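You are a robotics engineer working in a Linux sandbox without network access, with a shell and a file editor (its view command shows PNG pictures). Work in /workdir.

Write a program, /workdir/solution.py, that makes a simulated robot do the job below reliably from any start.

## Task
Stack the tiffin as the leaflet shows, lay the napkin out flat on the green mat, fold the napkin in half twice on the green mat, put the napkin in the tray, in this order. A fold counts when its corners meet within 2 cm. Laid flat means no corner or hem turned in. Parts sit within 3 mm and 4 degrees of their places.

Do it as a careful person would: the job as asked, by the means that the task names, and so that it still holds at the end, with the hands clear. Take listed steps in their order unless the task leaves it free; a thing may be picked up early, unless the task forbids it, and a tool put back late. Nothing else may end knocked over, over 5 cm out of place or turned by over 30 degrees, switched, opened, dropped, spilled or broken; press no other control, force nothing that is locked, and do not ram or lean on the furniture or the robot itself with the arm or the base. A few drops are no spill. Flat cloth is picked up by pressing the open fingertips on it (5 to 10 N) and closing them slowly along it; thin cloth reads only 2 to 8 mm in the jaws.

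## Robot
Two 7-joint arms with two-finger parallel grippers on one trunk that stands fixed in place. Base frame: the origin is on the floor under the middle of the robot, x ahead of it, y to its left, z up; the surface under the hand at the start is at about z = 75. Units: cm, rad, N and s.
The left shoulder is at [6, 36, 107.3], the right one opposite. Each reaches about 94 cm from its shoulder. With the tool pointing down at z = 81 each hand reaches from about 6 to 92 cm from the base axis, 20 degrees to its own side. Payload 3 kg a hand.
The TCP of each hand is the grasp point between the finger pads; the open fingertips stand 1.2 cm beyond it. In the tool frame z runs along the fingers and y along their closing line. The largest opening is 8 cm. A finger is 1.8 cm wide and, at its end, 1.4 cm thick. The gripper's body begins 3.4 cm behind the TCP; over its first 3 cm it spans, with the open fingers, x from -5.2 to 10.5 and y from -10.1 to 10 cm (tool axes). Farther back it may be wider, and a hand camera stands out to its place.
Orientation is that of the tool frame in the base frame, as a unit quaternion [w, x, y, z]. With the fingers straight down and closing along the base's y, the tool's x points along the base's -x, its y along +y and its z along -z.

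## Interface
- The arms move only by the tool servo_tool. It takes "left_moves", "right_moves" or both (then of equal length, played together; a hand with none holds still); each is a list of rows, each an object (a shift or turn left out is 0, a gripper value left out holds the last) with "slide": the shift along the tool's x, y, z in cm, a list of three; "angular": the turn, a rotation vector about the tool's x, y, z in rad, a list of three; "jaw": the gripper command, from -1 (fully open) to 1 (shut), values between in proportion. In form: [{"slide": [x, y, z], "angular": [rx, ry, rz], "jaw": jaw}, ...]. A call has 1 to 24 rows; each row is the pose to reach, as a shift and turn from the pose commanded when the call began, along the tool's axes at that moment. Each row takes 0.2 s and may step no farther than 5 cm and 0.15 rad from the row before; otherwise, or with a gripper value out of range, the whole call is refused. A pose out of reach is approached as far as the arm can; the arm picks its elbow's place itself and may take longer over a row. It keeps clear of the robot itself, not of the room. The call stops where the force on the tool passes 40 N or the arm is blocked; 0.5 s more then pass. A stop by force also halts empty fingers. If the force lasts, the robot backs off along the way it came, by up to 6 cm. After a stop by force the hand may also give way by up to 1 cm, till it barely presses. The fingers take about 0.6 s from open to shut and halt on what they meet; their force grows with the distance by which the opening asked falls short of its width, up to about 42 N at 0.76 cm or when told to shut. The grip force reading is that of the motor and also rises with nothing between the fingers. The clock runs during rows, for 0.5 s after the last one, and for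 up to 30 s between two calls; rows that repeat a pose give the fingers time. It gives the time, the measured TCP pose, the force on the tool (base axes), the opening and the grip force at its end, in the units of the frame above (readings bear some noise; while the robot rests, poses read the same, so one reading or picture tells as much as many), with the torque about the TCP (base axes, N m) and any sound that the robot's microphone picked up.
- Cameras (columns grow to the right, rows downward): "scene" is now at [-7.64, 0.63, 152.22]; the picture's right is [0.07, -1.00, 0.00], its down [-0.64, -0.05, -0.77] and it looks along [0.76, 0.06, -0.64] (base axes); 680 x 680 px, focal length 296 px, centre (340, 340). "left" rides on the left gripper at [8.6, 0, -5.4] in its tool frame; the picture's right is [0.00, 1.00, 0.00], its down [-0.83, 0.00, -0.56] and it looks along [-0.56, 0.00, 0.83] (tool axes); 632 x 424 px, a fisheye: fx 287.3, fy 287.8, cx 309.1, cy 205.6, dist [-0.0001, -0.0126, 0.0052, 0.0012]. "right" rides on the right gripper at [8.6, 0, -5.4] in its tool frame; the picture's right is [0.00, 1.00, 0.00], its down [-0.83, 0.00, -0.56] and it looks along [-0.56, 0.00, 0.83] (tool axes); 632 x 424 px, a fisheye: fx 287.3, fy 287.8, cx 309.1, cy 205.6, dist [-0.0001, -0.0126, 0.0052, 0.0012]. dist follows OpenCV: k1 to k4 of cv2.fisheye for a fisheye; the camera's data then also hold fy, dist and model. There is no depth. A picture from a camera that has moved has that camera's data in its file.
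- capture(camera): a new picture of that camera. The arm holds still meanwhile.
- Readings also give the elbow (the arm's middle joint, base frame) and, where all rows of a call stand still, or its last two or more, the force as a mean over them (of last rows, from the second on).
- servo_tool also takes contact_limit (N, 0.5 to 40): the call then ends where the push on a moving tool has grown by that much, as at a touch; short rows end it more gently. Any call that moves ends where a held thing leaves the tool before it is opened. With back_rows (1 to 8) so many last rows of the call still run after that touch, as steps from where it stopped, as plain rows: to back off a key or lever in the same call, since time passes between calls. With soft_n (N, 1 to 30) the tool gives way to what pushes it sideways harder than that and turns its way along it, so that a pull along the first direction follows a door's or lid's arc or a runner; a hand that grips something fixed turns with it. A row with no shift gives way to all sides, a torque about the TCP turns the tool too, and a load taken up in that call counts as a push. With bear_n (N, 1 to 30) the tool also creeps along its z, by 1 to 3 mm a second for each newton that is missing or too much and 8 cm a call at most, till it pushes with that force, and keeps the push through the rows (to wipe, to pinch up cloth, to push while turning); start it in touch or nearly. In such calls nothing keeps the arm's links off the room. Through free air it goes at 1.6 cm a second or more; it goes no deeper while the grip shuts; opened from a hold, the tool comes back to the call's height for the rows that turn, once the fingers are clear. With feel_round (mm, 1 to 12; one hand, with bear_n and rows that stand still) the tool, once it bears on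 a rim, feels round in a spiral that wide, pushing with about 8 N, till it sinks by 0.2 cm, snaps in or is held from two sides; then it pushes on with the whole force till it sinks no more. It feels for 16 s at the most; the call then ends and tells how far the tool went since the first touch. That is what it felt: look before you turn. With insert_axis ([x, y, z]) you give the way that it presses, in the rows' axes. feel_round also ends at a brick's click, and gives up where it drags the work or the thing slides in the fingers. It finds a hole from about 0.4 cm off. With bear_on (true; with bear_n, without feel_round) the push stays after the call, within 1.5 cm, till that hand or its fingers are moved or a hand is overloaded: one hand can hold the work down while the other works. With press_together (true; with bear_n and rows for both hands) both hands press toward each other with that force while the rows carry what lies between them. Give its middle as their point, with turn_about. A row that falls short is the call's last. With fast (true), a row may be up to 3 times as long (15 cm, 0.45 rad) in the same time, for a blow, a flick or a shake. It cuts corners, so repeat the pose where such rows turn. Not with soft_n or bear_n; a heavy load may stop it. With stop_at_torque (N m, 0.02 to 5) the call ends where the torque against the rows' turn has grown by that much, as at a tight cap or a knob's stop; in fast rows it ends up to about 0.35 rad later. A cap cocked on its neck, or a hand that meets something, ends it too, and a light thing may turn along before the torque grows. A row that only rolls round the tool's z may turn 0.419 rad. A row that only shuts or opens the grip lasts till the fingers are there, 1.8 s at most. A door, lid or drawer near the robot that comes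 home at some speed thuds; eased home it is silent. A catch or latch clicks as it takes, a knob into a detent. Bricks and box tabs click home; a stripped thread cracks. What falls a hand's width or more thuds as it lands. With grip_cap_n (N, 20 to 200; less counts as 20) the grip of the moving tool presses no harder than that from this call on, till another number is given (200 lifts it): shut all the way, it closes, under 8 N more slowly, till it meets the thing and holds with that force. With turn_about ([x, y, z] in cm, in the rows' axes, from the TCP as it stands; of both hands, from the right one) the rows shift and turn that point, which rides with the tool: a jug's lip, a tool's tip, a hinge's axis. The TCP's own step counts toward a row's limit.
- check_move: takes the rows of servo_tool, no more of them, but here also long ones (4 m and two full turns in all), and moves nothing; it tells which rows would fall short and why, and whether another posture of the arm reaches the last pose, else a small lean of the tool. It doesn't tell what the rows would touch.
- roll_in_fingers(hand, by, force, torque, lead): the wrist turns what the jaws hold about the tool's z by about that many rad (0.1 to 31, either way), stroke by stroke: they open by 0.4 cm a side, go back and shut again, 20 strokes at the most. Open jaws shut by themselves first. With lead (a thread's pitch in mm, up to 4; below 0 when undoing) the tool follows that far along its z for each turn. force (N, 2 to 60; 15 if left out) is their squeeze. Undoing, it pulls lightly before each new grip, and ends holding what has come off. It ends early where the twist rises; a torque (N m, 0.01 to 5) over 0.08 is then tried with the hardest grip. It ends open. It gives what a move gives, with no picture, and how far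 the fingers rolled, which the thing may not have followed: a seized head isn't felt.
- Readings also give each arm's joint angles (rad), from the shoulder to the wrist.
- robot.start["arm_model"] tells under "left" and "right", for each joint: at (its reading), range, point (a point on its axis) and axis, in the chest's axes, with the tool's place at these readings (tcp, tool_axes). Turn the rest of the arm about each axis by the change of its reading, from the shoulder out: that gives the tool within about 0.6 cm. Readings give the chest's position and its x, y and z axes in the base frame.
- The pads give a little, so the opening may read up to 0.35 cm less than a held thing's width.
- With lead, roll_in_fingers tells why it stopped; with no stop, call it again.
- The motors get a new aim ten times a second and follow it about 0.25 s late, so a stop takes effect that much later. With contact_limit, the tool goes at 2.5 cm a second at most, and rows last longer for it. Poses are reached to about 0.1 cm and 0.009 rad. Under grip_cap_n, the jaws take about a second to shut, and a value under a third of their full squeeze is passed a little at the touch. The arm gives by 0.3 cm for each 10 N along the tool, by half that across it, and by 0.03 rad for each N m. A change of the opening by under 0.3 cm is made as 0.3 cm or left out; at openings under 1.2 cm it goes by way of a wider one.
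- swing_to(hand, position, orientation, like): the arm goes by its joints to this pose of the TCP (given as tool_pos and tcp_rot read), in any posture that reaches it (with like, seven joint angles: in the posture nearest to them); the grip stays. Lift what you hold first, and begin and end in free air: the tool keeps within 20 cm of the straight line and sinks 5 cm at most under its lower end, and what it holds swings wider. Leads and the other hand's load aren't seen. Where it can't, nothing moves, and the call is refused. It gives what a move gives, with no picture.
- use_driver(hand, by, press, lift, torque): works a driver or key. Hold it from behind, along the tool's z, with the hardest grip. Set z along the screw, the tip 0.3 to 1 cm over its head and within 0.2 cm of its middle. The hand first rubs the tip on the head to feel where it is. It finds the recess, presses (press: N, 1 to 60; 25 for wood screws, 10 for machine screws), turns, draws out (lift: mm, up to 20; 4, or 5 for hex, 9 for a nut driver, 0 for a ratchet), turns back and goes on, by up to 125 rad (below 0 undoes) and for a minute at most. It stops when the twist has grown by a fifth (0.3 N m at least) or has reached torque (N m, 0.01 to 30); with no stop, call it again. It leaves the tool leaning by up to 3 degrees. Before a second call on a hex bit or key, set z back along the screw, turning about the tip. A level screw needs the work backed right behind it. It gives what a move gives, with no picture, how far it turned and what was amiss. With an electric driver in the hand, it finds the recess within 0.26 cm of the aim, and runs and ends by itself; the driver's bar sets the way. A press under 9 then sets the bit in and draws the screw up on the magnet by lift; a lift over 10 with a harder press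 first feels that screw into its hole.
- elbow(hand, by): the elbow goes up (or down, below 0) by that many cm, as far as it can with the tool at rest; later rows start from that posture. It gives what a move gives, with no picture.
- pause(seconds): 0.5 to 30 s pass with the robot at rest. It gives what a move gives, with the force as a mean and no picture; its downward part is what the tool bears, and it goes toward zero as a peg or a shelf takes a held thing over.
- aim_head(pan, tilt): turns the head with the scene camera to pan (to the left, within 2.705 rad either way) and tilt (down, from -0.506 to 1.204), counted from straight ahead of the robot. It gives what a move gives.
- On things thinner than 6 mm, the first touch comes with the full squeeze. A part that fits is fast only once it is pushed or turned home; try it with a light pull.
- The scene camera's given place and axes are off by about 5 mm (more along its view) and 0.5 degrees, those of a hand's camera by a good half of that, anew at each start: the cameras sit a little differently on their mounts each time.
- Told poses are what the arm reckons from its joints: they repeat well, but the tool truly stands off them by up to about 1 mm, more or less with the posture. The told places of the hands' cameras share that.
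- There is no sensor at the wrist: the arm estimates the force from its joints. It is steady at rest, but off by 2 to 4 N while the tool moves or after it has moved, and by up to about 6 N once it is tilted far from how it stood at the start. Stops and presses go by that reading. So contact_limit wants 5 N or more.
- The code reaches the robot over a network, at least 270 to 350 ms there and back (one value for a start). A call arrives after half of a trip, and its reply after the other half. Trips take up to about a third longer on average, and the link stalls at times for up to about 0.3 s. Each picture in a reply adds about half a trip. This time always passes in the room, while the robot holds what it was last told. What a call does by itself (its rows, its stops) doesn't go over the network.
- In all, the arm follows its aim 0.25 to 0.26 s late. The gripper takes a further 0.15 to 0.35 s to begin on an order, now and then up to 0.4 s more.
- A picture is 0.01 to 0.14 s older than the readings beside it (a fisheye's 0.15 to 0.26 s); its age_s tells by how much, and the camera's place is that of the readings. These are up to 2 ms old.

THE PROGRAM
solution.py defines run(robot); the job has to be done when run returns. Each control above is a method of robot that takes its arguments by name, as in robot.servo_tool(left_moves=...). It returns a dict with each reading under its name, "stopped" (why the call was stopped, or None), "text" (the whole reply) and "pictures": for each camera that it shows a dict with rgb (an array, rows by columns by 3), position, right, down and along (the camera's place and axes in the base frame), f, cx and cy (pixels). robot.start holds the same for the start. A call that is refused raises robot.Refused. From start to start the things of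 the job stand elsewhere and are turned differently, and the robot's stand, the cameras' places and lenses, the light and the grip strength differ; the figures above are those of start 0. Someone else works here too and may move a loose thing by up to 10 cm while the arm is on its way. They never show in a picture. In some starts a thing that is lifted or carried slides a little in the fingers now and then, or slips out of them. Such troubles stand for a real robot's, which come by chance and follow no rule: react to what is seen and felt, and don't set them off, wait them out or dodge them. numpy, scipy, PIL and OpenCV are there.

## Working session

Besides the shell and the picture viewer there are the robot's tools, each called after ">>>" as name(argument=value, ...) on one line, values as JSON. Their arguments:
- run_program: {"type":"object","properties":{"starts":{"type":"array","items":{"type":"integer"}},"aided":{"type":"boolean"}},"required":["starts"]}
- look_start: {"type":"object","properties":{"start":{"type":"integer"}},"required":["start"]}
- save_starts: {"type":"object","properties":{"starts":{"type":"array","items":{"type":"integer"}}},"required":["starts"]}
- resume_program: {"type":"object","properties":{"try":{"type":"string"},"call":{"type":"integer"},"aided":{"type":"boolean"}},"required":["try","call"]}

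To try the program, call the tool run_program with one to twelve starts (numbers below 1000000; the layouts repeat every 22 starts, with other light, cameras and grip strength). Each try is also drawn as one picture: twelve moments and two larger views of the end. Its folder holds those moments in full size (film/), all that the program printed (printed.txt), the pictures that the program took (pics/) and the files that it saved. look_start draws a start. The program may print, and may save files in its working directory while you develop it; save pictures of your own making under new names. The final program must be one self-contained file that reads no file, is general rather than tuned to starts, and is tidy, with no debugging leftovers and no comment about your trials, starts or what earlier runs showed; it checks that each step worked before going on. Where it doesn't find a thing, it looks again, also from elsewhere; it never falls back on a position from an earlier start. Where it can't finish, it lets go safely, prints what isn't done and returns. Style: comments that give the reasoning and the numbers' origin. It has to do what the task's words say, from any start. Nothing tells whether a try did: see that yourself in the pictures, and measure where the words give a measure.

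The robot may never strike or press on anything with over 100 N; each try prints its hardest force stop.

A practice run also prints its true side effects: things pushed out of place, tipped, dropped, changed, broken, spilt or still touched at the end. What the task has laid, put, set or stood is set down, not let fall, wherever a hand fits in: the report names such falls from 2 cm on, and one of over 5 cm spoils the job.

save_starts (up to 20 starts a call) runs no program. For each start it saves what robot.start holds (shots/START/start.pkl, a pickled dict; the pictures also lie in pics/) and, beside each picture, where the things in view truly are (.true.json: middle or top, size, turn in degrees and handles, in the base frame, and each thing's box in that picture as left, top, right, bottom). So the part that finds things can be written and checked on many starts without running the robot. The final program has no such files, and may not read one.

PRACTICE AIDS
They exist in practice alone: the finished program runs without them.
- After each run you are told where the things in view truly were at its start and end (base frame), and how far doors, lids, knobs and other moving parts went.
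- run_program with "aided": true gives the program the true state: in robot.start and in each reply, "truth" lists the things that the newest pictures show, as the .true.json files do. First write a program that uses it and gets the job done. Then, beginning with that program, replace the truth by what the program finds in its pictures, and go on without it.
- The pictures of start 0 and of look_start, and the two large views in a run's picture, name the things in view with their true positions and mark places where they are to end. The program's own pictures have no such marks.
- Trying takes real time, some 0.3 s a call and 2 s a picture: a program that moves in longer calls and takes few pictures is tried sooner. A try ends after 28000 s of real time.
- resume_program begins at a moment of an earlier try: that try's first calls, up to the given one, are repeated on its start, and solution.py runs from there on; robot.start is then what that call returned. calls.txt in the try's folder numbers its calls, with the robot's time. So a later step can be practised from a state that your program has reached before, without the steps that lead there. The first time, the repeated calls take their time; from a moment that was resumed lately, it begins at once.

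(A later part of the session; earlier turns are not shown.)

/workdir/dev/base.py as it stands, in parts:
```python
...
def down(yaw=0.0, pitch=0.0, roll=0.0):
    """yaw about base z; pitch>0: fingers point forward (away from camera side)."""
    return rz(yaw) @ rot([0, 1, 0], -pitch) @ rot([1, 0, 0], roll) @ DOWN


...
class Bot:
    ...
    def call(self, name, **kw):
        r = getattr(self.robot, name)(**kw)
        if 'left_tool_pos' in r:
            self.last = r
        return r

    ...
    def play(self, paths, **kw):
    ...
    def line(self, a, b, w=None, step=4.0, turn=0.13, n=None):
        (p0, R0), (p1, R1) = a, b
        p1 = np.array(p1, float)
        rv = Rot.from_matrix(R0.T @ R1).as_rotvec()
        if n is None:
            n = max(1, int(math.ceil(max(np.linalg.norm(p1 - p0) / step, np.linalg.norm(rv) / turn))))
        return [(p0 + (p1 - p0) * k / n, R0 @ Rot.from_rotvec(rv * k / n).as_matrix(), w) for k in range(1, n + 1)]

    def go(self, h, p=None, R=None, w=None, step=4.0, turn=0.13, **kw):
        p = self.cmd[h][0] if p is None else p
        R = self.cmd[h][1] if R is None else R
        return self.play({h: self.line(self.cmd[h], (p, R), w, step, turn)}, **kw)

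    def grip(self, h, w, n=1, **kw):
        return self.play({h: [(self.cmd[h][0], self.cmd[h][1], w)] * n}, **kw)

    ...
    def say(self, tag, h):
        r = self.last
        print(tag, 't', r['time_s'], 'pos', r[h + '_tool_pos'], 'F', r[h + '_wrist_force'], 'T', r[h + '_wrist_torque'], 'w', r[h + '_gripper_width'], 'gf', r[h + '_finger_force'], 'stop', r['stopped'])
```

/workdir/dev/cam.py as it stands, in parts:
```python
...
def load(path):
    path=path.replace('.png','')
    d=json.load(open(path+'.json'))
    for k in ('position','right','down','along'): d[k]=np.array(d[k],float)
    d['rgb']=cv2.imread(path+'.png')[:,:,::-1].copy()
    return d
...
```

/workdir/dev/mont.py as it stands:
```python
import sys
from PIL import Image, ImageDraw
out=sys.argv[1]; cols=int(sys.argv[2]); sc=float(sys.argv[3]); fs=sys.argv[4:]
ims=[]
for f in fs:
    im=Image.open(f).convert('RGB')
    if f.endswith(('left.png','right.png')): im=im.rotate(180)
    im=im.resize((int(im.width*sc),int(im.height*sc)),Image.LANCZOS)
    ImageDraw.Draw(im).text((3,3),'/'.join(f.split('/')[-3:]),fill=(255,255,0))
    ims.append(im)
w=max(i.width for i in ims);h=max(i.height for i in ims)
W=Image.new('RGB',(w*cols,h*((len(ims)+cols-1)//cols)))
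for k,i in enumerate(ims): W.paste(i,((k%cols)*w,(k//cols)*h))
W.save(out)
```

View /workdir/v/a.png

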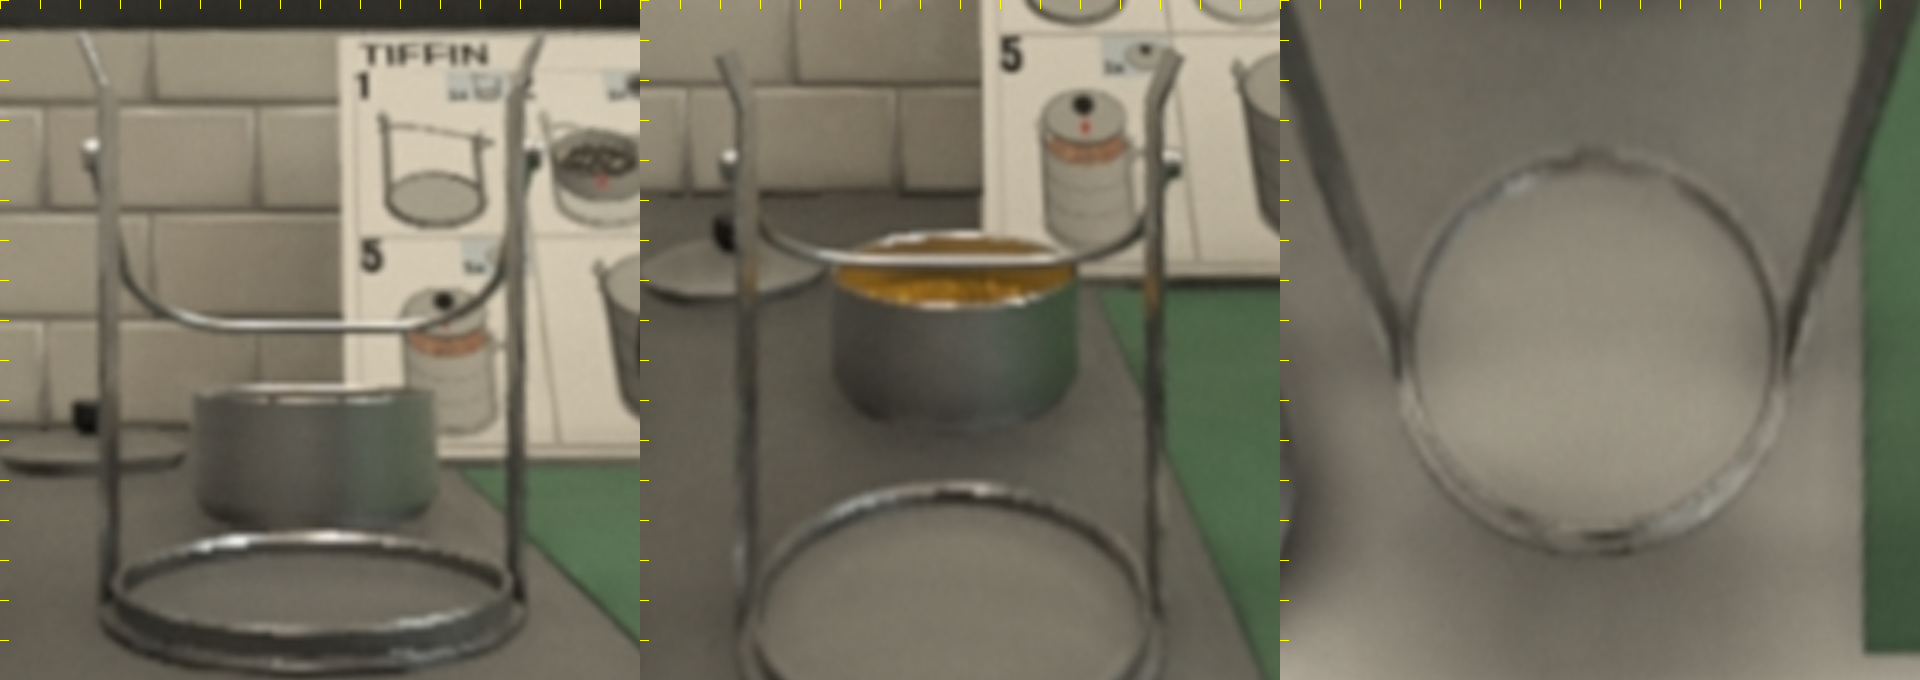

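```bash
cd /workdir; cat > dev/e2.py <<'EOF'
def truth(r, name):
    for t in r['truth']:
        if t['name'] == name and 'centre' in t:
            return t

def show(robot, cam, names):
    r = robot.capture(camera=cam)
    for n in names:
        t = truth(r, n)
        if t: print('   TRUE', n, t['centre'], t.get('tilt'), t.get('foot_top_z'), t.get('yaw'))
    return r

def run(robot):
    b = Bot(robot)
    S = robot.start
    print(type(S['truth']), S['truth'][0])
    C = np.array([58.0, 27.0])
    h = 'left'
    top = 75.9
    for name, phi in (('rice tin', 180), ('dal tin', 45), ('stew tin', 90)):
        c = np.array(truth(S, name)['centre'][:2])
        a = math.radians(phi)
        g = c + 4.7 * np.array([math.cos(a), math.sin(a)])
        R = down(a - math.pi / 2)
        b.go(h, [*g, 96], R, w=2.0)
        b.go(h, [*g, 82]); show(robot, h, [name])
        b.go(h, [*g, 79.2], step=1, contact_limit=6); b.say('down', h)
        b.grip(h, 0, 3); b.say('shut', h); show(robot, h, [name])
        b.go(h, [*g, 83], step=1); b.say('lift', h); show(robot, h, [name])
        b.go(h, [*g, 96], step=2)
        b.go(h, [C[0] - 4.7, C[1], 96], down(math.pi / 2), step=2, turn=0.1); b.say('over', h); show(robot, h, [name, 'tiffin carrier'])
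        b.go(h, [C[0] - 4.7, C[1], top + 4.2 + 1.0], step=1, contact_limit=8); b.say('near', h); show(robot, h, [name, 'tiffin carrier'])
        b.go(h, [C[0] - 4.7, C[1], top + 4.2 - 1.2], step=0.2, contact_limit=6); b.say('touch', h); show(robot, h, [name, 'tiffin carrier'])
        b.grip(h, 1.5, 3); b.say('open', h)
        b.go(h, [C[0] - 4.7, C[1], 96], step=2); r = show(robot, h, [name, 'tiffin carrier'])
        top = truth(r, name)['foot_top_z'][1]
    name = 'tiffin lid'
    c = np.array(truth(S, name)['centre'][:2])
    b.go(h, [*c, 96], down(0), w=5)
    b.go(h, [*c, 78.0], step=2, contact_limit=6); b.say('down', h); show(robot, h, [name])
    b.grip(h, 0, 3); b.say('shut', h)
    b.go(h, [*c, 96], step=2); show(robot, h, [name])
    b.go(h, [*C, 96], step=2)
    b.go(h, [*C, top + 2], step=0.3, contact_limit=6); b.say('touch', h); show(robot, h, [name])
    b.grip(h, 5, 3)
    b.go(h, [*C, 100], step=2)
    b.go(h, [42, 27, 90], down(0, 0.5)); show(robot, h, ['rice tin', 'dal tin', 'stew tin', name, 'tiffin carrier'])
EOF
cat dev/base.py dev/e2.py > solution.py
```

```text
(no output)
```

>>> run_program(starts=[0], aided=true)

```text
start 0: the program ran to its end; ended at 141 s after 68 calls; force stops 0; side effects: none; picture: runs/004_start0/film.png
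truly, at the start (base frame, cm): rice tin middle [54.9, 39.4, 77.3], turned -90.0 degrees; dal tin middle [72.2, 27.0, 77.3], turned -91.0 degrees; stew tin middle [66.4, 43.2, 77.3], turned -89.0 degrees; tiffin lid middle [85.0, 38.6, 76.7], turned -87.0 degrees; napkin middle [84.3, -33.9, 76.7], its own corners [[83.0, -24.0, 75.3], [88.5, -30.8, 75.1], [91.6, -40.3, 75.1], [76.8, -33.1, 75.1]], 26% lying open; green mat top [66.5, 2.5, 75.2], turned 90.0 degrees; tray top [56.5, -30.0, 75.5], turned -106.0 degrees; tiffin carrier middle [58.7, 27.0, 82.0], turned -90.0 degrees; tray middle [56.5, -30.0, 76.4], turned -106.0 degrees; spice scoop middle [59.0, 58.0, 75.5], turned -20.0 degrees; salt cup middle [58.0, 66.5, 77.0], turned -90.0 degrees
truly, at the end (base frame, cm): rice tin middle [58.0, 27.0, 77.6], turned -90.0 degrees; dal tin middle [58.0, 27.0, 81.5], turned 45.0 degrees; stew tin middle [70.8, 37.6, 77.3], turned -84.0 degrees; tiffin lid middle [58.0, 27.0, 84.8], turned -87.0 degrees; napkin middle [84.3, -33.9, 76.7], its own corners [[83.0, -24.0, 75.3], [88.5, -30.8, 75.1], [91.6, -40.3, 75.1], [76.8, -33.1, 75.1]], 26% lying open; green mat top [66.5, 2.5, 75.2], turned 90.0 degrees; tray top [56.5, -30.0, 75.5], turned -106.0 degrees; tiffin carrier middle [58.6, 27.0, 82.0], turned -90.0 degrees; tray middle [56.5, -30.0, 76.4], turned -106.0 degrees; spice scoop middle [59.0, 58.0, 75.5], turned -20.0 degrees; salt cup middle [58.0, 66.5, 77.0], turned -90.0 degrees
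.99, 83.31] F [1.3, 0.9, 0.5] T [-0.16, 0.19, 0.03] w 1.46 gf 0.0 stop None
   TRUE dal tin [57.9, 27.0, 81.5] 0 [79.2, 83.8] 45.0
   TRUE tiffin carrier [58.6, 27.0, 82.0] 0 [75.0, 89.0] -90.0
   TRUE stew tin [70.8, 37.6, 77.3] 0 [75.0, 79.6] -84.0
down t 77.8 pos [66.45, 47.87, 79.2] F [1.3, 0.1, -0.7] T [-0.14, 0.14, 0.09] w 1.98 gf 0.1 stop None
shut t 79.5 pos [66.44, 47.87, 79.2] F [1.2, 0.1, -0.8] T [-0.13, 0.15, 0.1] w 0.0 gf 32.6 stop None
   TRUE stew tin [70.8, 37.6, 77.3] 0 [75.0, 79.6] -84.0
lift t 81.7 pos [66.4, 47.86, 82.94] F [1.2, 1.9, -2.5] T [-0.28, 0.1, 0.02] w 0.0 gf 32.2 stop None
   TRUE stew tin [70.8, 37.6, 77.3] 0 [75.0, 79.6] -84.0
over t 88.7 pos [53.28, 26.88, 95.95] F [0.4, 1.1, -1.4] T [-0.15, 0.03, 0.08] w 0.0 gf 32.6 stop None
   TRUE stew tin [70.8, 37.6, 77.3] 0 [75.0, 79.6] -84.0
   TRUE tiffin carrier [58.6, 27.0, 82.0] 0 [75.0, 89.0] -90.0
near t 92.8 pos [53.32, 26.98, 88.95] F [0.5, -1.3, 0.1] T [0.15, 0.16, 0.26] w 0.0 gf 32.4 stop None
   TRUE stew tin [70.8, 37.6, 77.3] 0 [75.0, 79.6] -84.0
   TRUE tiffin carrier [58.6, 27.0, 82.0] 0 [75.0, 89.0] -90.0
touch t 96.6 pos [53.35, 26.98, 86.76] F [0.9, 1.4, 2.0] T [-0.18, 0.2, 0.11] w 0.0 gf 32.6 stop None
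   TRUE stew tin [70.8, 37.6, 77.3] 0 [75.0, 79.6] -84.0
   TRUE tiffin carrier [58.6, 27.0, 82.0] 0 [75.0, 89.0] -90.0
open t 98.8 pos [53.36, 26.96, 86.76] F [1.7, 0.7, 0.9] T [-0.04, 0.23, 0.1] w 1.49 gf 0.0 stop None
   TRUE stew tin [70.8, 37.6, 77.3] 0 [75.0, 79.6] -84.0
   TRUE tiffin carrier [58.6, 27.0, 82.0] 0 [75.0, 89.0] -90.0
down t 113.0 pos [84.99, 38.54, 77.93] F [0.1, 0.2, -0.2] T [-0.12, 0.01, 0.12] w 4.99 gf 0.0 stop None
   TRUE tiffin lid [85.0, 38.6, 76.7] 0 [75.0, 78.5] -87.0
shut t 115.5 pos [84.99, 38.54, 78.01] F [0.2, -0.4, 1.0] T [-0.17, -0.03, 0.09] w 2.33 gf 41.9 stop None
   TRUE tiffin lid [85.1, 38.5, 94.7] 1 [92.9, 96.5] -87.0
touch t 131.4 pos [58.01, 26.98, 86.12] F [1.9, -0.9, -0.9] T [-0.03, 0.16, -0.06] w 2.29 gf 41.8 stop stopped in row 12 (left hand): the force on the tool changed by as much as was asked; the commanded pose now lies on the row's line, as far along as the tool got
   TRUE tiffin lid [58.0, 27.0, 84.9] 1 [83.1, 86.7] -87.0
   TRUE rice tin [58.0, 27.0, 77.6] 0 [75.3, 79.9] -90.0
   TRUE dal tin [58.0, 27.0, 81.5] 0 [79.2, 83.8] 45.0
   TRUE stew tin [70.8, 37.6, 77.3] 0 [75.0, 79.6] -84.0
   TRUE tiffin lid [58.0, 27.0, 84.8] 0 [83.1, 86.6] -87.0
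   TRUE tiffin carrier [58.6, 27.0, 82.0] 0 [75.0, 89.0] -90.0
```

```bash
cd /workdir; head -48 runs/004_start0/printed.txt | cut -c1-200; cd runs/004_start0/pics; ls *.png | tr '\n' ' '; cd ../../..; P=runs/004_start0/pics; python3 dev/mont.py v/a.png 3 1 $(ls $P/*left.png | sed -n '2,13p')
```

```text
<class 'list'> {'name': 'rice tin', 'centre': [54.9, 39.4, 77.3], 'size': [9.6, 9.6, 4.6], 'yaw': -90.0, 'tilt': 0, 'foot_top_z': [75.0, 79.6]}
   TRUE rice tin [54.9, 39.4, 77.3] 0 [75.0, 79.6] -90.0
down t 7.5 pos [50.16, 39.39, 79.17] F [0.9, 1.5, -0.3] T [-0.18, 0.09, 0.04] w 1.98 gf 0.1 stop None
shut t 9.4 pos [50.15, 39.39, 79.18] F [0.5, 1.2, -0.4] T [-0.18, 0.04, 0.0] w 0.25 gf 42.2 stop None
   TRUE rice tin [54.8, 39.4, 77.3] 0 [75.0, 79.6] -90.0
lift t 11.7 pos [50.19, 39.42, 82.97] F [1.3, 0.3, -4.9] T [-0.13, 0.27, -0.01] w 0.25 gf 41.8 stop None
   TRUE rice tin [54.8, 39.4, 81.1] 0 [78.7, 83.4] -90.0
over t 16.8 pos [53.26, 26.99, 95.95] F [0.2, 0.6, -2.1] T [-0.19, 0.21, 0.04] w 0.25 gf 41.3 stop None
   TRUE rice tin [57.9, 27.0, 94.1] 0 [91.8, 96.4] -90.0
   TRUE tiffin carrier [58.7, 27.0, 82.0] 0 [75.0, 89.0] -90.0
near t 24.1 pos [53.3, 27.0, 81.08] F [-0.2, 0.0, -0.7] T [-0.11, 0.12, 0.12] w 0.25 gf 42.2 stop None
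   TRUE rice tin [57.9, 27.0, 79.2] 0 [76.9, 81.5] -90.0
   TRUE tiffin carrier [58.7, 27.0, 82.0] 0 [75.0, 89.0] -90.0
touch t 27.9 pos [53.33, 27.01, 79.45] F [0.1, -0.5, 0.5] T [-0.01, 0.15, 0.16] w 0.25 gf 41.7 stop stopped in row 12 (left hand): the force on the tool changed by as much as was asked; the commanded 
   TRUE rice tin [58.0, 27.0, 77.6] 0 [75.3, 79.9] -90.0
   TRUE tiffin carrier [58.6, 27.0, 82.0] 0 [75.0, 89.0] -90.0
open t 30.2 pos [53.33, 27.01, 79.45] F [0.0, -0.5, 0.4] T [0.02, 0.12, 0.17] w 1.46 gf 0.2 stop None
   TRUE rice tin [58.0, 27.0, 77.6] 0 [75.3, 79.9] -90.0
   TRUE tiffin carrier [58.6, 27.0, 82.0] 0 [75.0, 89.0] -90.0
   TRUE dal tin [72.2, 27.0, 77.3] 0 [75.0, 79.6] -91.0
down t 42.4 pos [75.49, 30.26, 79.1] F [0.1, -1.3, -0.2] T [0.12, -0.01, 0.01] w 1.95 gf 0.0 stop None
shut t 44.2 pos [75.5, 30.27, 79.12] F [-0.1, -0.9, -0.2] T [0.09, -0.05, -0.02] w 0.15 gf 42.1 stop None
   TRUE dal tin [72.2, 27.0, 77.3] 0 [75.0, 79.6] -90.0
lift t 46.5 pos [75.49, 30.31, 82.92] F [0.4, 0.6, -3.5] T [0.03, -0.09, 0.09] w 0.15 gf 41.9 stop None
   TRUE dal tin [72.2, 27.0, 81.1] 0 [78.8, 83.4] -90.0
over t 54.9 pos [53.34, 26.91, 96.02] F [1.0, 0.4, -3.8] T [-0.04, 0.19, 0.01] w 0.15 gf 42.1 stop None
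   TRUE dal tin [58.0, 27.0, 94.1] 1 [91.8, 96.5] 45.0
   TRUE tiffin carrier [58.6, 27.0, 82.0] 0 [75.0, 89.0] -90.0
near t 60.8 pos [53.26, 26.99, 85.09] F [0.9, 1.2, -2.3] T [-0.15, 0.23, 0.13] w 0.15 gf 41.8 stop None
   TRUE dal tin [57.9, 27.0, 83.3] 1 [80.9, 85.6] 45.0
   TRUE tiffin carrier [58.6, 27.0, 82.0] 0 [75.0, 89.0] -90.0
touch t 64.6 pos [53.29, 26.99, 83.33] F [1.7, 1.0, -1.4] T [-0.13, 0.28, 0.05] w 0.15 gf 41.9 stop stopped in row 12 (left hand): the force on the tool changed by as much as was asked; the commanded 
   TRUE dal tin [58.0, 27.0, 81.5] 0 [79.2, 83.8] 45.0
   TRUE tiffin carrier [58.6, 27.0, 82.0] 0 [75.0, 89.0] -90.0
open t 67.2 pos [53.31, 26.99, 83.31] F [1.3, 0.9, 0.5] T [-0.16, 0.19, 0.03] w 1.46 gf 0.0 stop None
   TRUE dal tin [57.9, 27.0, 81.5] 0 [79.2, 83.8] 45.0
   TRUE tiffin carrier [58.6, 27.0, 82.0] 0 [75.0, 89.0] -90.0
   TRUE stew tin [70.8, 37.6, 77.3] 0 [75.0, 79.6] -84.0
down t 77.8 pos [66.45, 47.87, 79.2] F [1.3, 0.1, -0.7] T [-0.14, 0.14, 0.09] w 1.98 gf 0.1 stop None
shut t 79.5 pos [66.44, 47.87, 79.2] F [1.2, 0.1, -0.8] T [-0.13, 0.15, 0.1] w 0.0 gf 32.6 stop None
   TRUE stew tin [70.8, 37.6, 77.3] 0 [75.0, 79.6] -84.0
lift t 81.7 pos [66.4, 47.86, 82.94] F [1.2, 1.9, -2.5] T [-0.28, 0.1, 0.02] w 0.0 gf 32.2 stop None
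   TRUE stew tin [70.8, 37.6, 77.3] 0 [75.0, 79.6] -84.0
over t 88.7 pos [53.28, 26.88, 95.95] F [0.4, 1.1, -1.4] T [-0.15, 0.03, 0.08] w 0.0 gf 32.6 stop None
   TRUE stew tin [70.8, 37.6, 77.3] 0 [75.0, 79.6] -84.0
   TRUE tiffin carrier [58.6, 27.0, 82.0] 0 [75.0, 89.0] -90.0
near t 92.8 pos [53.32, 26.98, 88.95] F [0.5, -1.3, 0.1] T [0.15, 0.16, 0.26] w 0.0 gf 32.4 stop None
   TRUE stew tin [70.8, 37.6, 77.3] 0 [75.0, 79.6] -84.0
000_left.png 000_right.png 000_scene.png 003_left.png 007_left.png 010_left.png 014_left.png 017_left.png 019_left.png 023_left.png 027_left.png 031_left.png 033_left.png 038_left.png 041_left.png 043_left.png 047_left.png 051_left.png 055_left.png 057_left.png 061_left.png 064_left.png 066_left.png 070_left.png 075_left.png 078_left.png 084_left.png 089_left.png 
```

View /workdir/v/a.png

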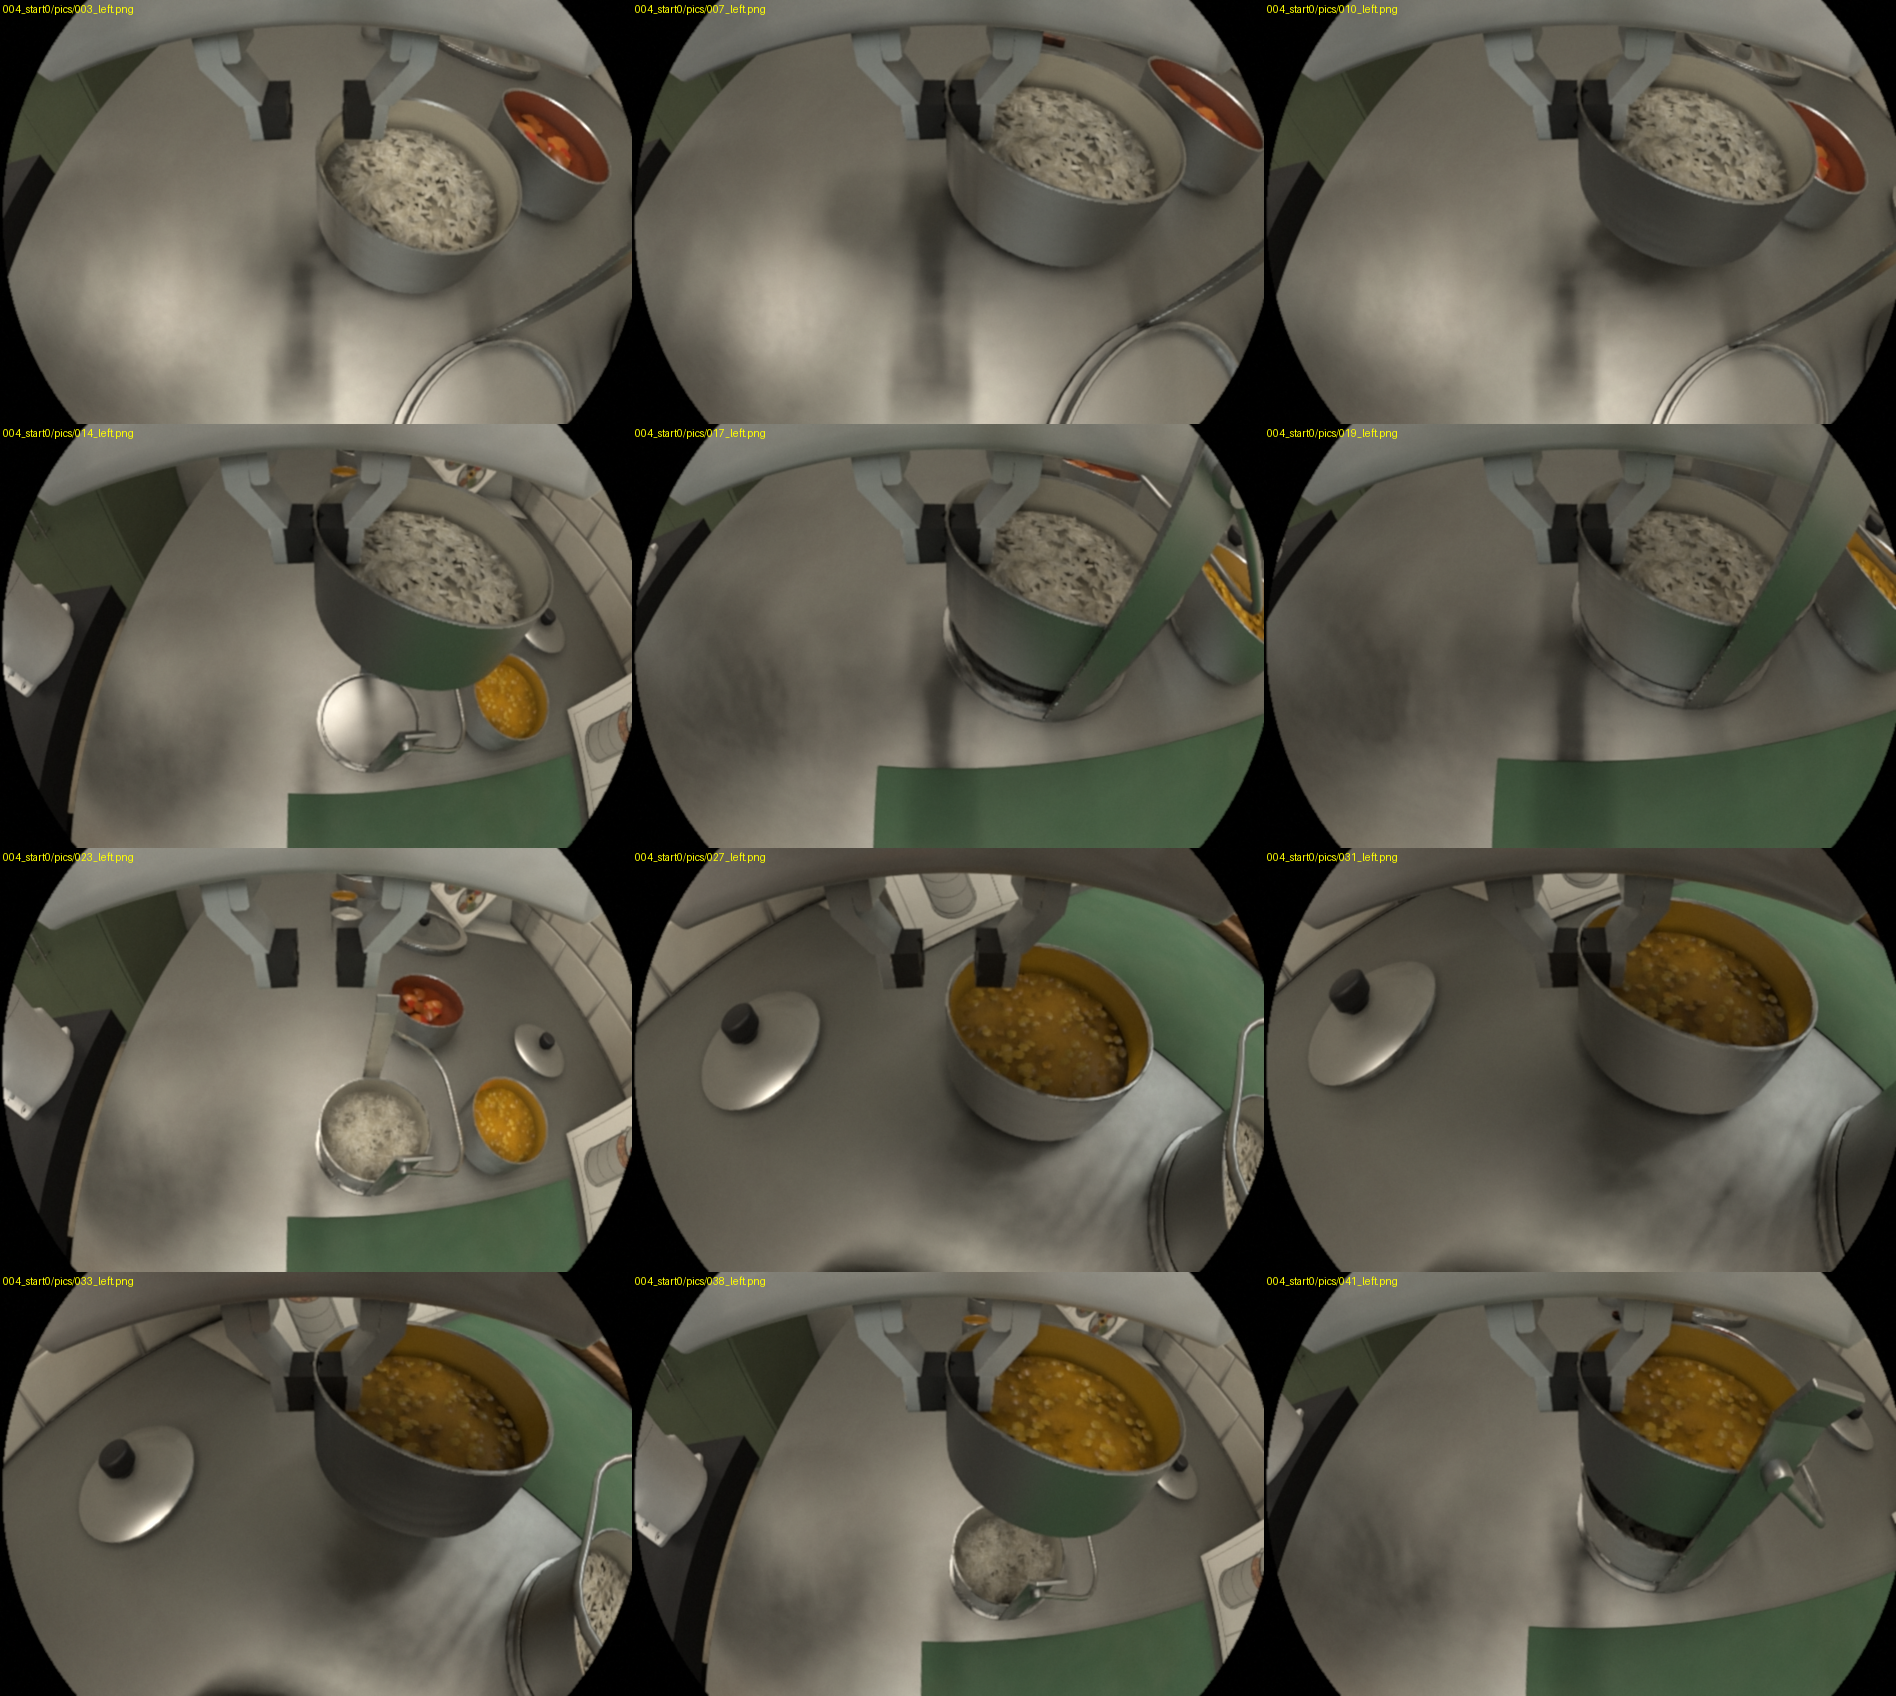

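```bash
cd /workdir; cat > dev/aid.py <<'EOF'
def truth(r, name):
    for t in r.get('truth', []):
        if t['name'] == name and 'centre' in t:
            return t

def nap(b, cam, tag=''):
    r = b.robot.capture(camera=cam)
    t = truth(r, 'napkin')
    if t:
        c = np.array(t['own_corners'])
        print('   NAP', tag, t['own_corners'], 'open', t['lies_open'], 'top', t['top_z'], 'sides', np.round(np.linalg.norm(c - np.roll(c, -1, 0), axis=1), 1))
        return c
    print('   NAP', tag, 'not seen')

def pinch(b, h, xy, yaw, z=75.0, w=4.0, f=6, hover=80.0, rows=8):
    R = down(yaw)
    b.go(h, [*xy, hover], R, w=w)
    b.go(h, [*xy, z + 2.0], step=2)
    b.go(h, [*xy, z + 0.6], step=0.3, contact_limit=5); b.say('touch', h)
    p = b.cmd[h][0]
    b.play({h: [(p, R, w * (1 - k / rows)) for k in range(0, rows + 1)] + [(p, R, 0)] * 2}, bear_n=f); b.say('pinched', h)
EOF
cat > dev/e3.py <<'EOF'
def run(robot):
    b = Bot(robot)
    c = np.array(truth(robot.start, 'napkin')['own_corners'])
    b.go('left', [50, 25, 100], down(-math.pi / 2, 0.5))
    h = 'right'
    g = c[0, :2] + [1.0, -1.2]
    b.go(h, [*g, 95], down(math.pi / 2))
    c = nap(b, h)
    g = c[0, :2] + [1.0, -1.2]
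    pinch(b, h, g, math.pi / 2)
    nap(b, h, 'pinched')
    b.go(h, [*g, 84], step=1); b.say('up', h); nap(b, h, 'up')
    b.go(h, [70, -25, 112], step=3); b.say('up', h)
    b.go(h, [66, -5, 112], step=3); b.say('up', h)
    b.go('left', [66, 20, 92], down(-math.pi / 2, 0.9)) if False else None
    b.go('left', [45, 12, 97], down(-0.7, 0.9))
    nap(b, 'left', 'hang')
    b.call('pause', seconds=2)
    nap(b, 'scene', 'hang')
    nap(b, 'right', 'hang')
    b.go(h, [78, -10, 108], step=3)
    b.go(h, [54, 12, 79], step=1.5); nap(b, 'scene', 'laid')
    b.go(h, [54, 12, 77], step=1.5)
    b.grip(h, 3, 3)
    b.go(h, [54, 12, 90], step=3)
    b.go(h, [60, 0, 100], down(0, -0.3))
    nap(b, h, 'laid')
EOF
cat dev/base.py dev/aid.py dev/e3.py > solution.py; sed -i 's/    b.go(h, \[78, -10, 108\], step=3)/    b.go("left", [40, 40, 105], down(0)); b.go(h, [78, -10, 108], step=3)/' solution.py
```

```text
(no output)
```

>>> run_program(starts=[0], aided=true)

```text
start 0: the program ran to its end; ended at 57 s after 27 calls; force stops 0; side effects: none; picture: runs/005_start0/film.png
truly, at the start (base frame, cm): rice tin middle [54.9, 39.4, 77.3], turned -90.0 degrees; dal tin middle [72.2, 27.0, 77.3], turned -91.0 degrees; stew tin middle [66.4, 43.2, 77.3], turned -89.0 degrees; tiffin lid middle [85.0, 38.6, 76.7], turned -87.0 degrees; napkin middle [84.3, -33.9, 76.7], its own corners [[83.0, -24.0, 75.3], [88.5, -30.8, 75.1], [91.6, -40.3, 75.1], [76.8, -33.1, 75.1]], 26% lying open; green mat top [66.5, 2.5, 75.2], turned 90.0 degrees; tray top [56.5, -30.0, 75.5], turned -106.0 degrees; tiffin carrier middle [58.7, 27.0, 82.0], turned -90.0 degrees; tray middle [56.5, -30.0, 76.4], turned -106.0 degrees; spice scoop middle [59.0, 58.0, 75.5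], turned -20.0 degrees; salt cup middle [58.0, 66.5, 77.0], turned -90.0 degrees
truly, at the end (base frame, cm): rice tin middle [54.9, 39.4, 77.3], turned -90.0 degrees; dal tin middle [72.2, 27.0, 77.3], turned -91.0 degrees; stew tin middle [66.4, 43.2, 77.3], turned -89.0 degrees; tiffin lid middle [85.0, 38.6, 76.7], turned -87.0 degrees; napkin middle [66.8, 0.1, 76.0], its own corners [[52.3, 13.3, 76.1], [70.6, -0.4, 75.3], [72.2, -3.1, 75.5], [68.2, -6.8, 75.3]], 37% lying open; green mat top [66.5, 2.5, 75.2], turned 90.0 degrees; tray top [56.5, -30.0, 75.5], turned -106.0 degrees; tiffin carrier middle [58.7, 27.0, 82.0], turned -90.0 degrees; tiffin leaflet middle [93.7, 4.5, 88.3], turned -90.0 degrees; tray middle [56.5, -30.0, 76.4], turned -106.0 degrees; spice scoop middle [59.0, 58.0, 75.5], turned -20.0 degrees; salt cup middle [58.0, 66.5, 77.0], turned -90.0 degrees
   NAP  [[83.0, -24.0, 75.3], [88.5, -30.8, 75.1], [91.6, -40.3, 75.1], [76.8, -33.1, 75.1]] open 0.26 top 80.7 sides [ 8.7 10.  16.5 11. ]
touch t 12.3 pos [84.04, -25.27, 76.39] F [-0.5, -0.9, 2.5] T [0.12, 0.05, 0.2] w 4.0 gf 0.4 stop stopped in row 5 (right hand): the force on the tool changed by as much as was asked; the commanded pose now lies on the row's line, as far along as the tool got
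pinched t 16.6 pos [84.11, -25.26, 76.36] F [-0.5, -0.9, 7.2] T [0.24, 0.2, -0.01] w 0.84 gf 38.7 stop None
   NAP pinched [[83.6, -23.7, 76.5], [88.1, -30.6, 75.1], [91.6, -40.2, 75.1], [76.7, -33.2, 75.0]] open 0.25 top 80.7 sides [ 8.4 10.2 16.5 11.8]
up t 19.6 pos [83.92, -25.25, 83.59] F [-0.4, -1.4, 0.8] T [0.1, -0.08, 0.04] w 0.81 gf 38.0 stop None
   NAP up [[83.5, -23.7, 83.7], [87.4, -29.5, 75.1], [91.6, -40.3, 75.1], [76.3, -33.3, 75.0]] open 0.26 top 84.0 sides [11.1 11.6 16.8 14.8]
up t 23.2 pos [70.18, -25.02, 111.73] F [0.0, -1.8, 0.6] T [0.35, 0.05, 0.07] w 0.81 gf 37.8 stop None
up t 25.5 pos [66.12, -5.09, 111.81] F [0.0, -1.3, 0.3] T [0.36, 0.0, 0.06] w 0.81 gf 37.2 stop None
   NAP hang [[65.7, -3.5, 111.9], [67.2, -3.1, 86.8], [69.8, -1.3, 75.3], [61.8, -5.4, 88.3]] open 0.1 top 112.2 sides [25.1 11.9 15.8 24. ]
   NAP hang [[65.7, -3.5, 111.9], [67.3, -2.8, 86.8], [69.8, -1.3, 75.3], [62.0, -5.5, 88.2]] open 0.11 top 112.1 sides [25.2 11.9 15.6 24.1]
   NAP hang [[65.7, -3.5, 111.9], [67.0, -3.0, 86.8], [69.8, -1.3, 75.3], [61.8, -5.7, 88.2]] open 0.11 top 112.1 sides [25.1 12.  15.8 24.1]
   NAP laid [[53.4, 13.5, 78.9], [70.6, -0.4, 75.3], [72.2, -3.1, 75.5], [68.2, -6.8, 75.3]] open 0.37 top 79.2 sides [22.4  3.1  5.5 25.4]
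   NAP laid [[52.3, 13.3, 76.1], [70.6, -0.4, 75.3], [72.2, -3.1, 75.5], [68.2, -6.8, 75.3]] open 0.37 top 78.7 sides [22.9  3.1  5.5 25.6]
```

```bash
cd /workdir; R=$(ls -d runs/* | tail -1); python3 dev/mont.py v/a.png 3 1 $(ls $R/pics/*.png | sed -n '4,15p')
```

```text
(no output)
```

View /workdir/v/a.png

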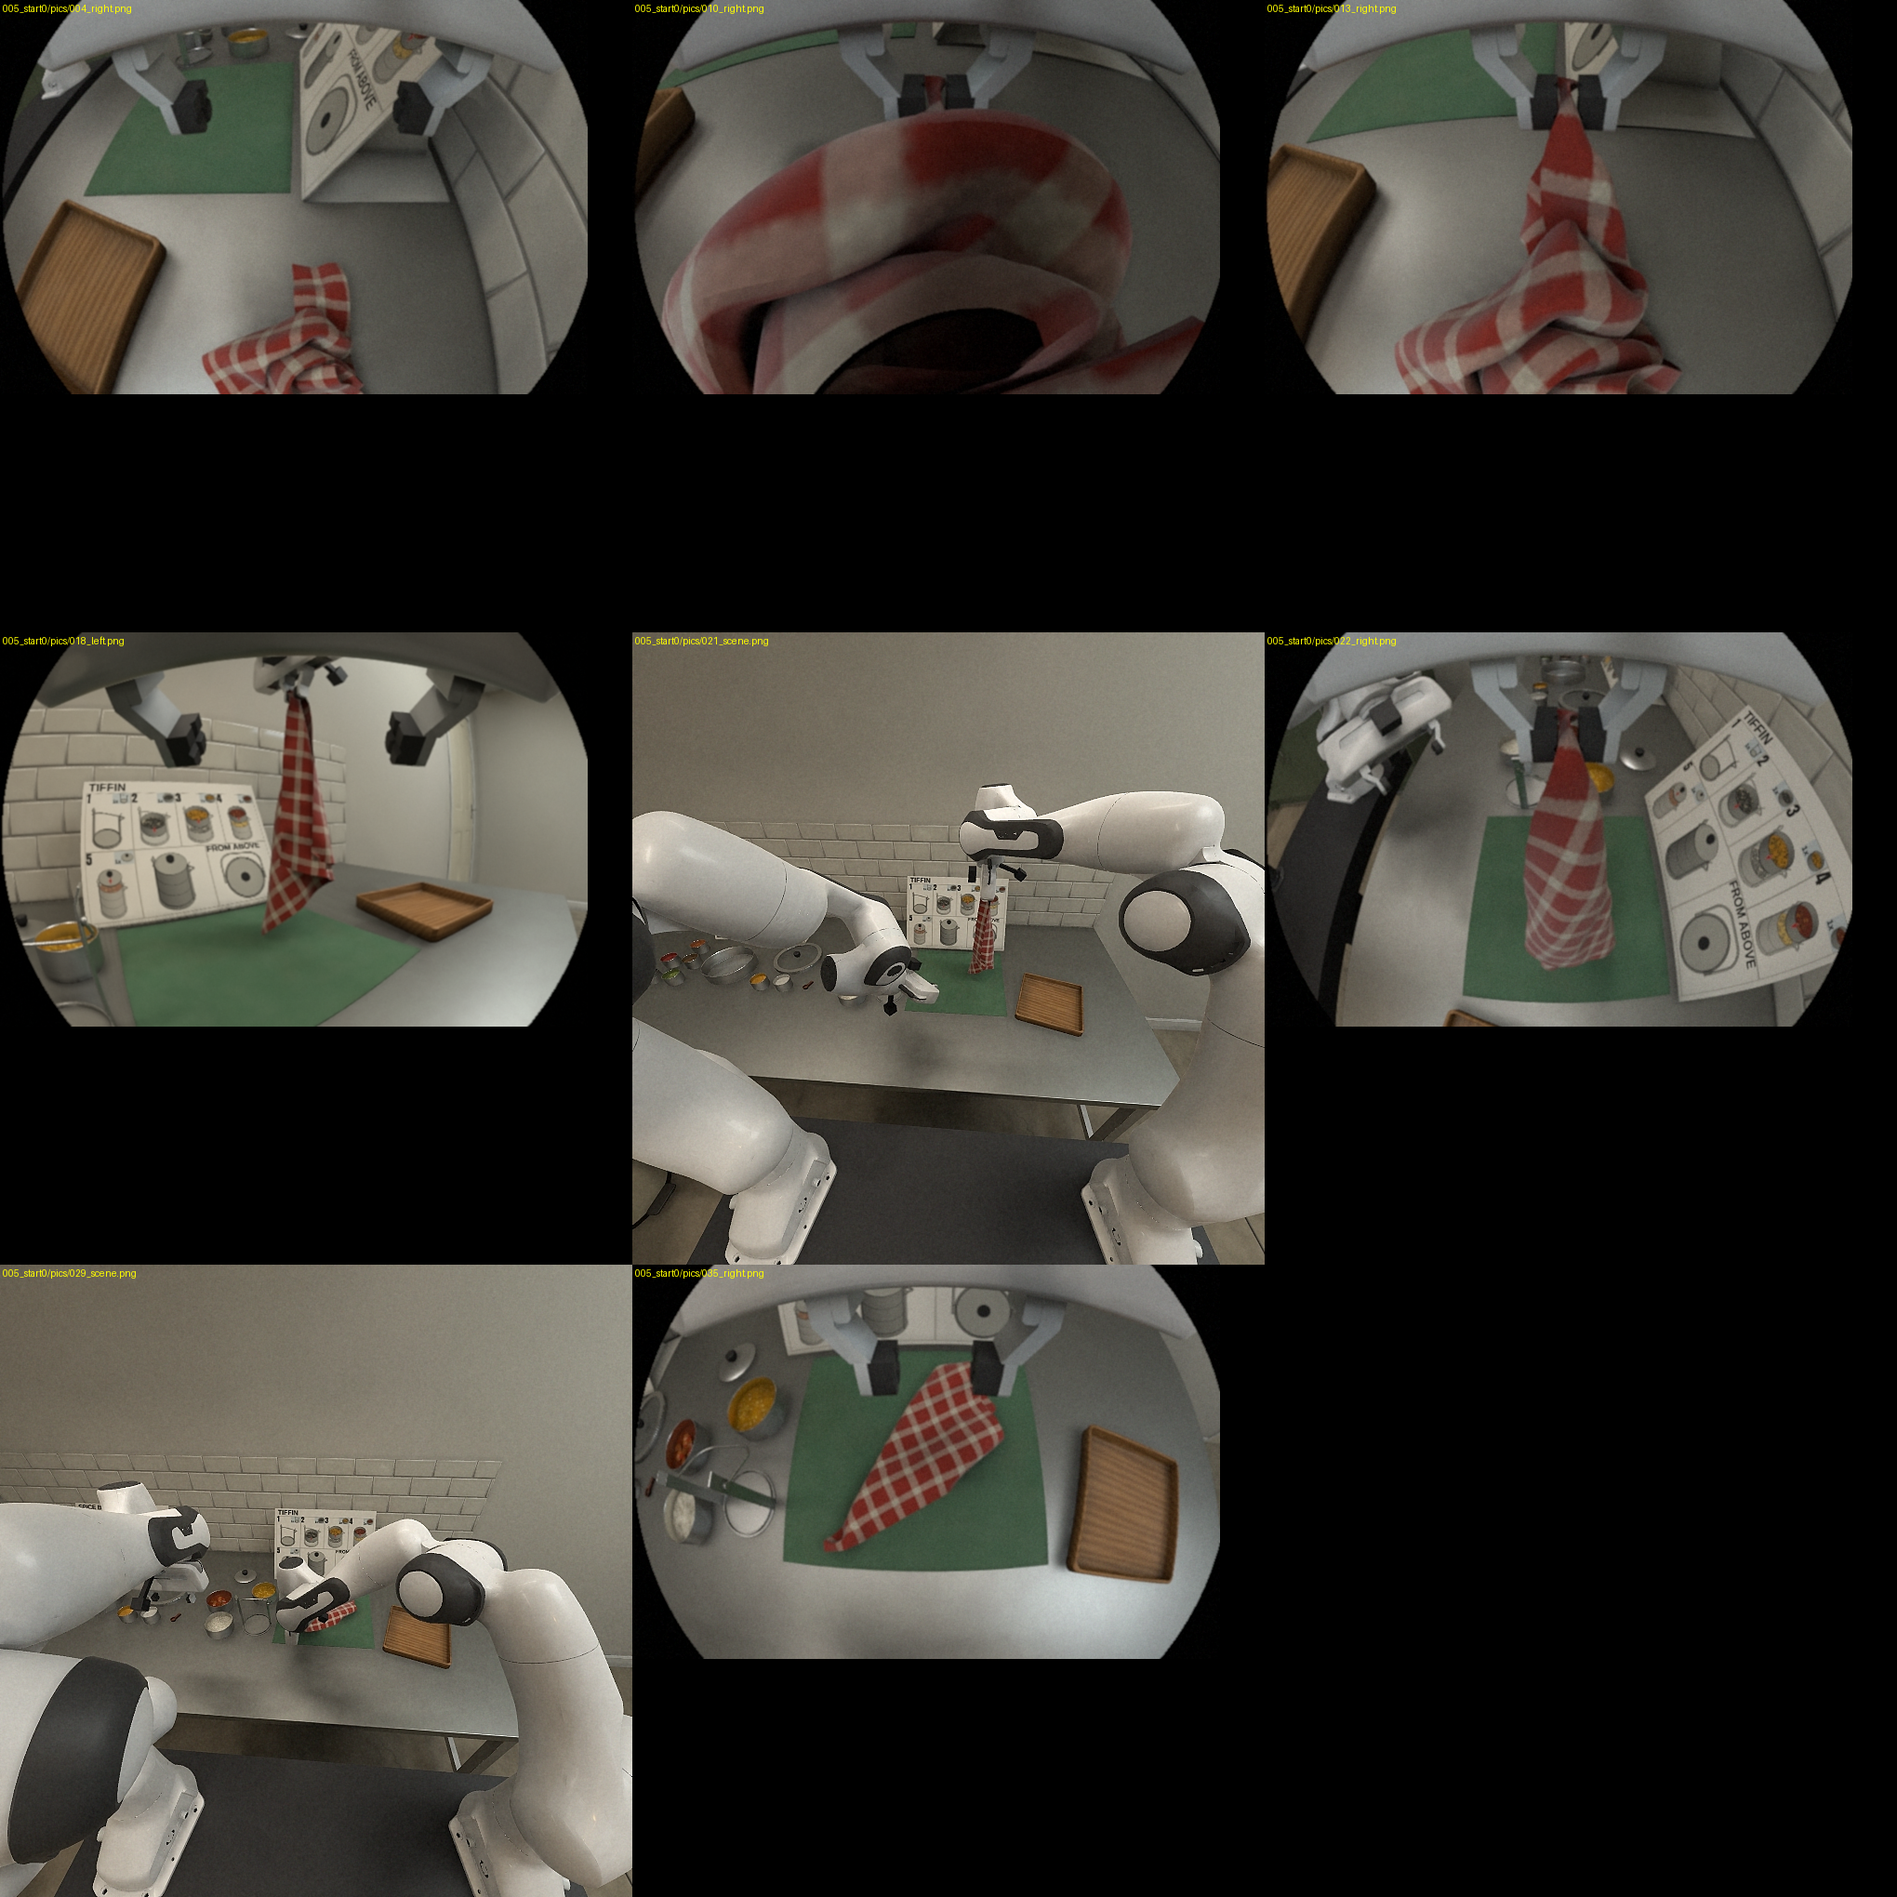

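```bash
cd /workdir; python3 - <<'EOF'
import pickle,json
d={s:pickle.load(open(f'shots/{s}/start.pkl','rb'))['left_tool_pos'][0] for s in range(24)}
open('dev/ids.py','w').write('IDS = '+repr({v:k for k,v in d.items()})+'\ndef sid(robot):\n    return IDS.get(robot.start["left_tool_pos"][0])\n')
print(d)
EOF
cat > dev/e4.py <<'EOF'
def run(robot):
    b = Bot(robot)
    s = sid(robot)
    c = np.array(truth(robot.start, 'napkin')['own_corners'])
    h = 'right'
    if s == 0:
        g, yaw = c[0, :2] + [1.1, -1.1], math.radians(-45)
    elif s == 2:
        g, yaw = c[0, :2] + [0.3, -0.3], math.radians(45)
    else:
        g, yaw = c[0, :2] + [0.2, -1.3], math.radians(90)
    b.play({h: b.line(b.cmd[h], ([g[0] - 3, g[1], 95], down(yaw))), 'left': b.line(b.cmd['left'], ([50, 30, 100], down(-math.pi / 2, 0.9)))})
    c2 = nap(b, h)
    g = g + c2[0, :2] - c[0, :2]
    if s == 0:
        yaw = math.radians(90); g = c2[0, :2] + [1.0, -1.2]
    pinch(b, h, g, yaw, w=4 if s != 2 else 4)
    b.go(h, [*g, 86], step=2); b.say('up', h); nap(b, h, 'up')
    b.play({h: b.line(b.cmd[h], ([70, -25, 112], down(yaw))) + b.line((np.array([70, -25, 112]), down(yaw)), ([60, -8, 120], down(0)))})
    b.go('left', [60, 10, 102], down(-math.pi / 2, 0.9))
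    for a in (-90, -45, 0, 45, 90, 135):
        b.go(h, None, down(math.radians(a)))
        nap(b, 'left', 'hang %d' % a)
EOF
cat dev/base.py dev/aid.py dev/ids.py dev/e4.py > solution.py
```

```text
{0: 59.13, 1: 61.46, 2: 47.79, 3: 44.12, 4: 63.12, 5: 53.45, 6: 52.91, 7: 51.16, 8: 55.36, 9: 59.93, 10: 61.85, 11: 57.09, 12: 41.63, 13: 34.94, 14: 61.14, 15: 56.73, 16: 56.93, 17: 56.5, 18: 51.78, 19: 25.48, 20: 53.83, 21: 52.81, 22: 53.27, 23: 50.64}
```

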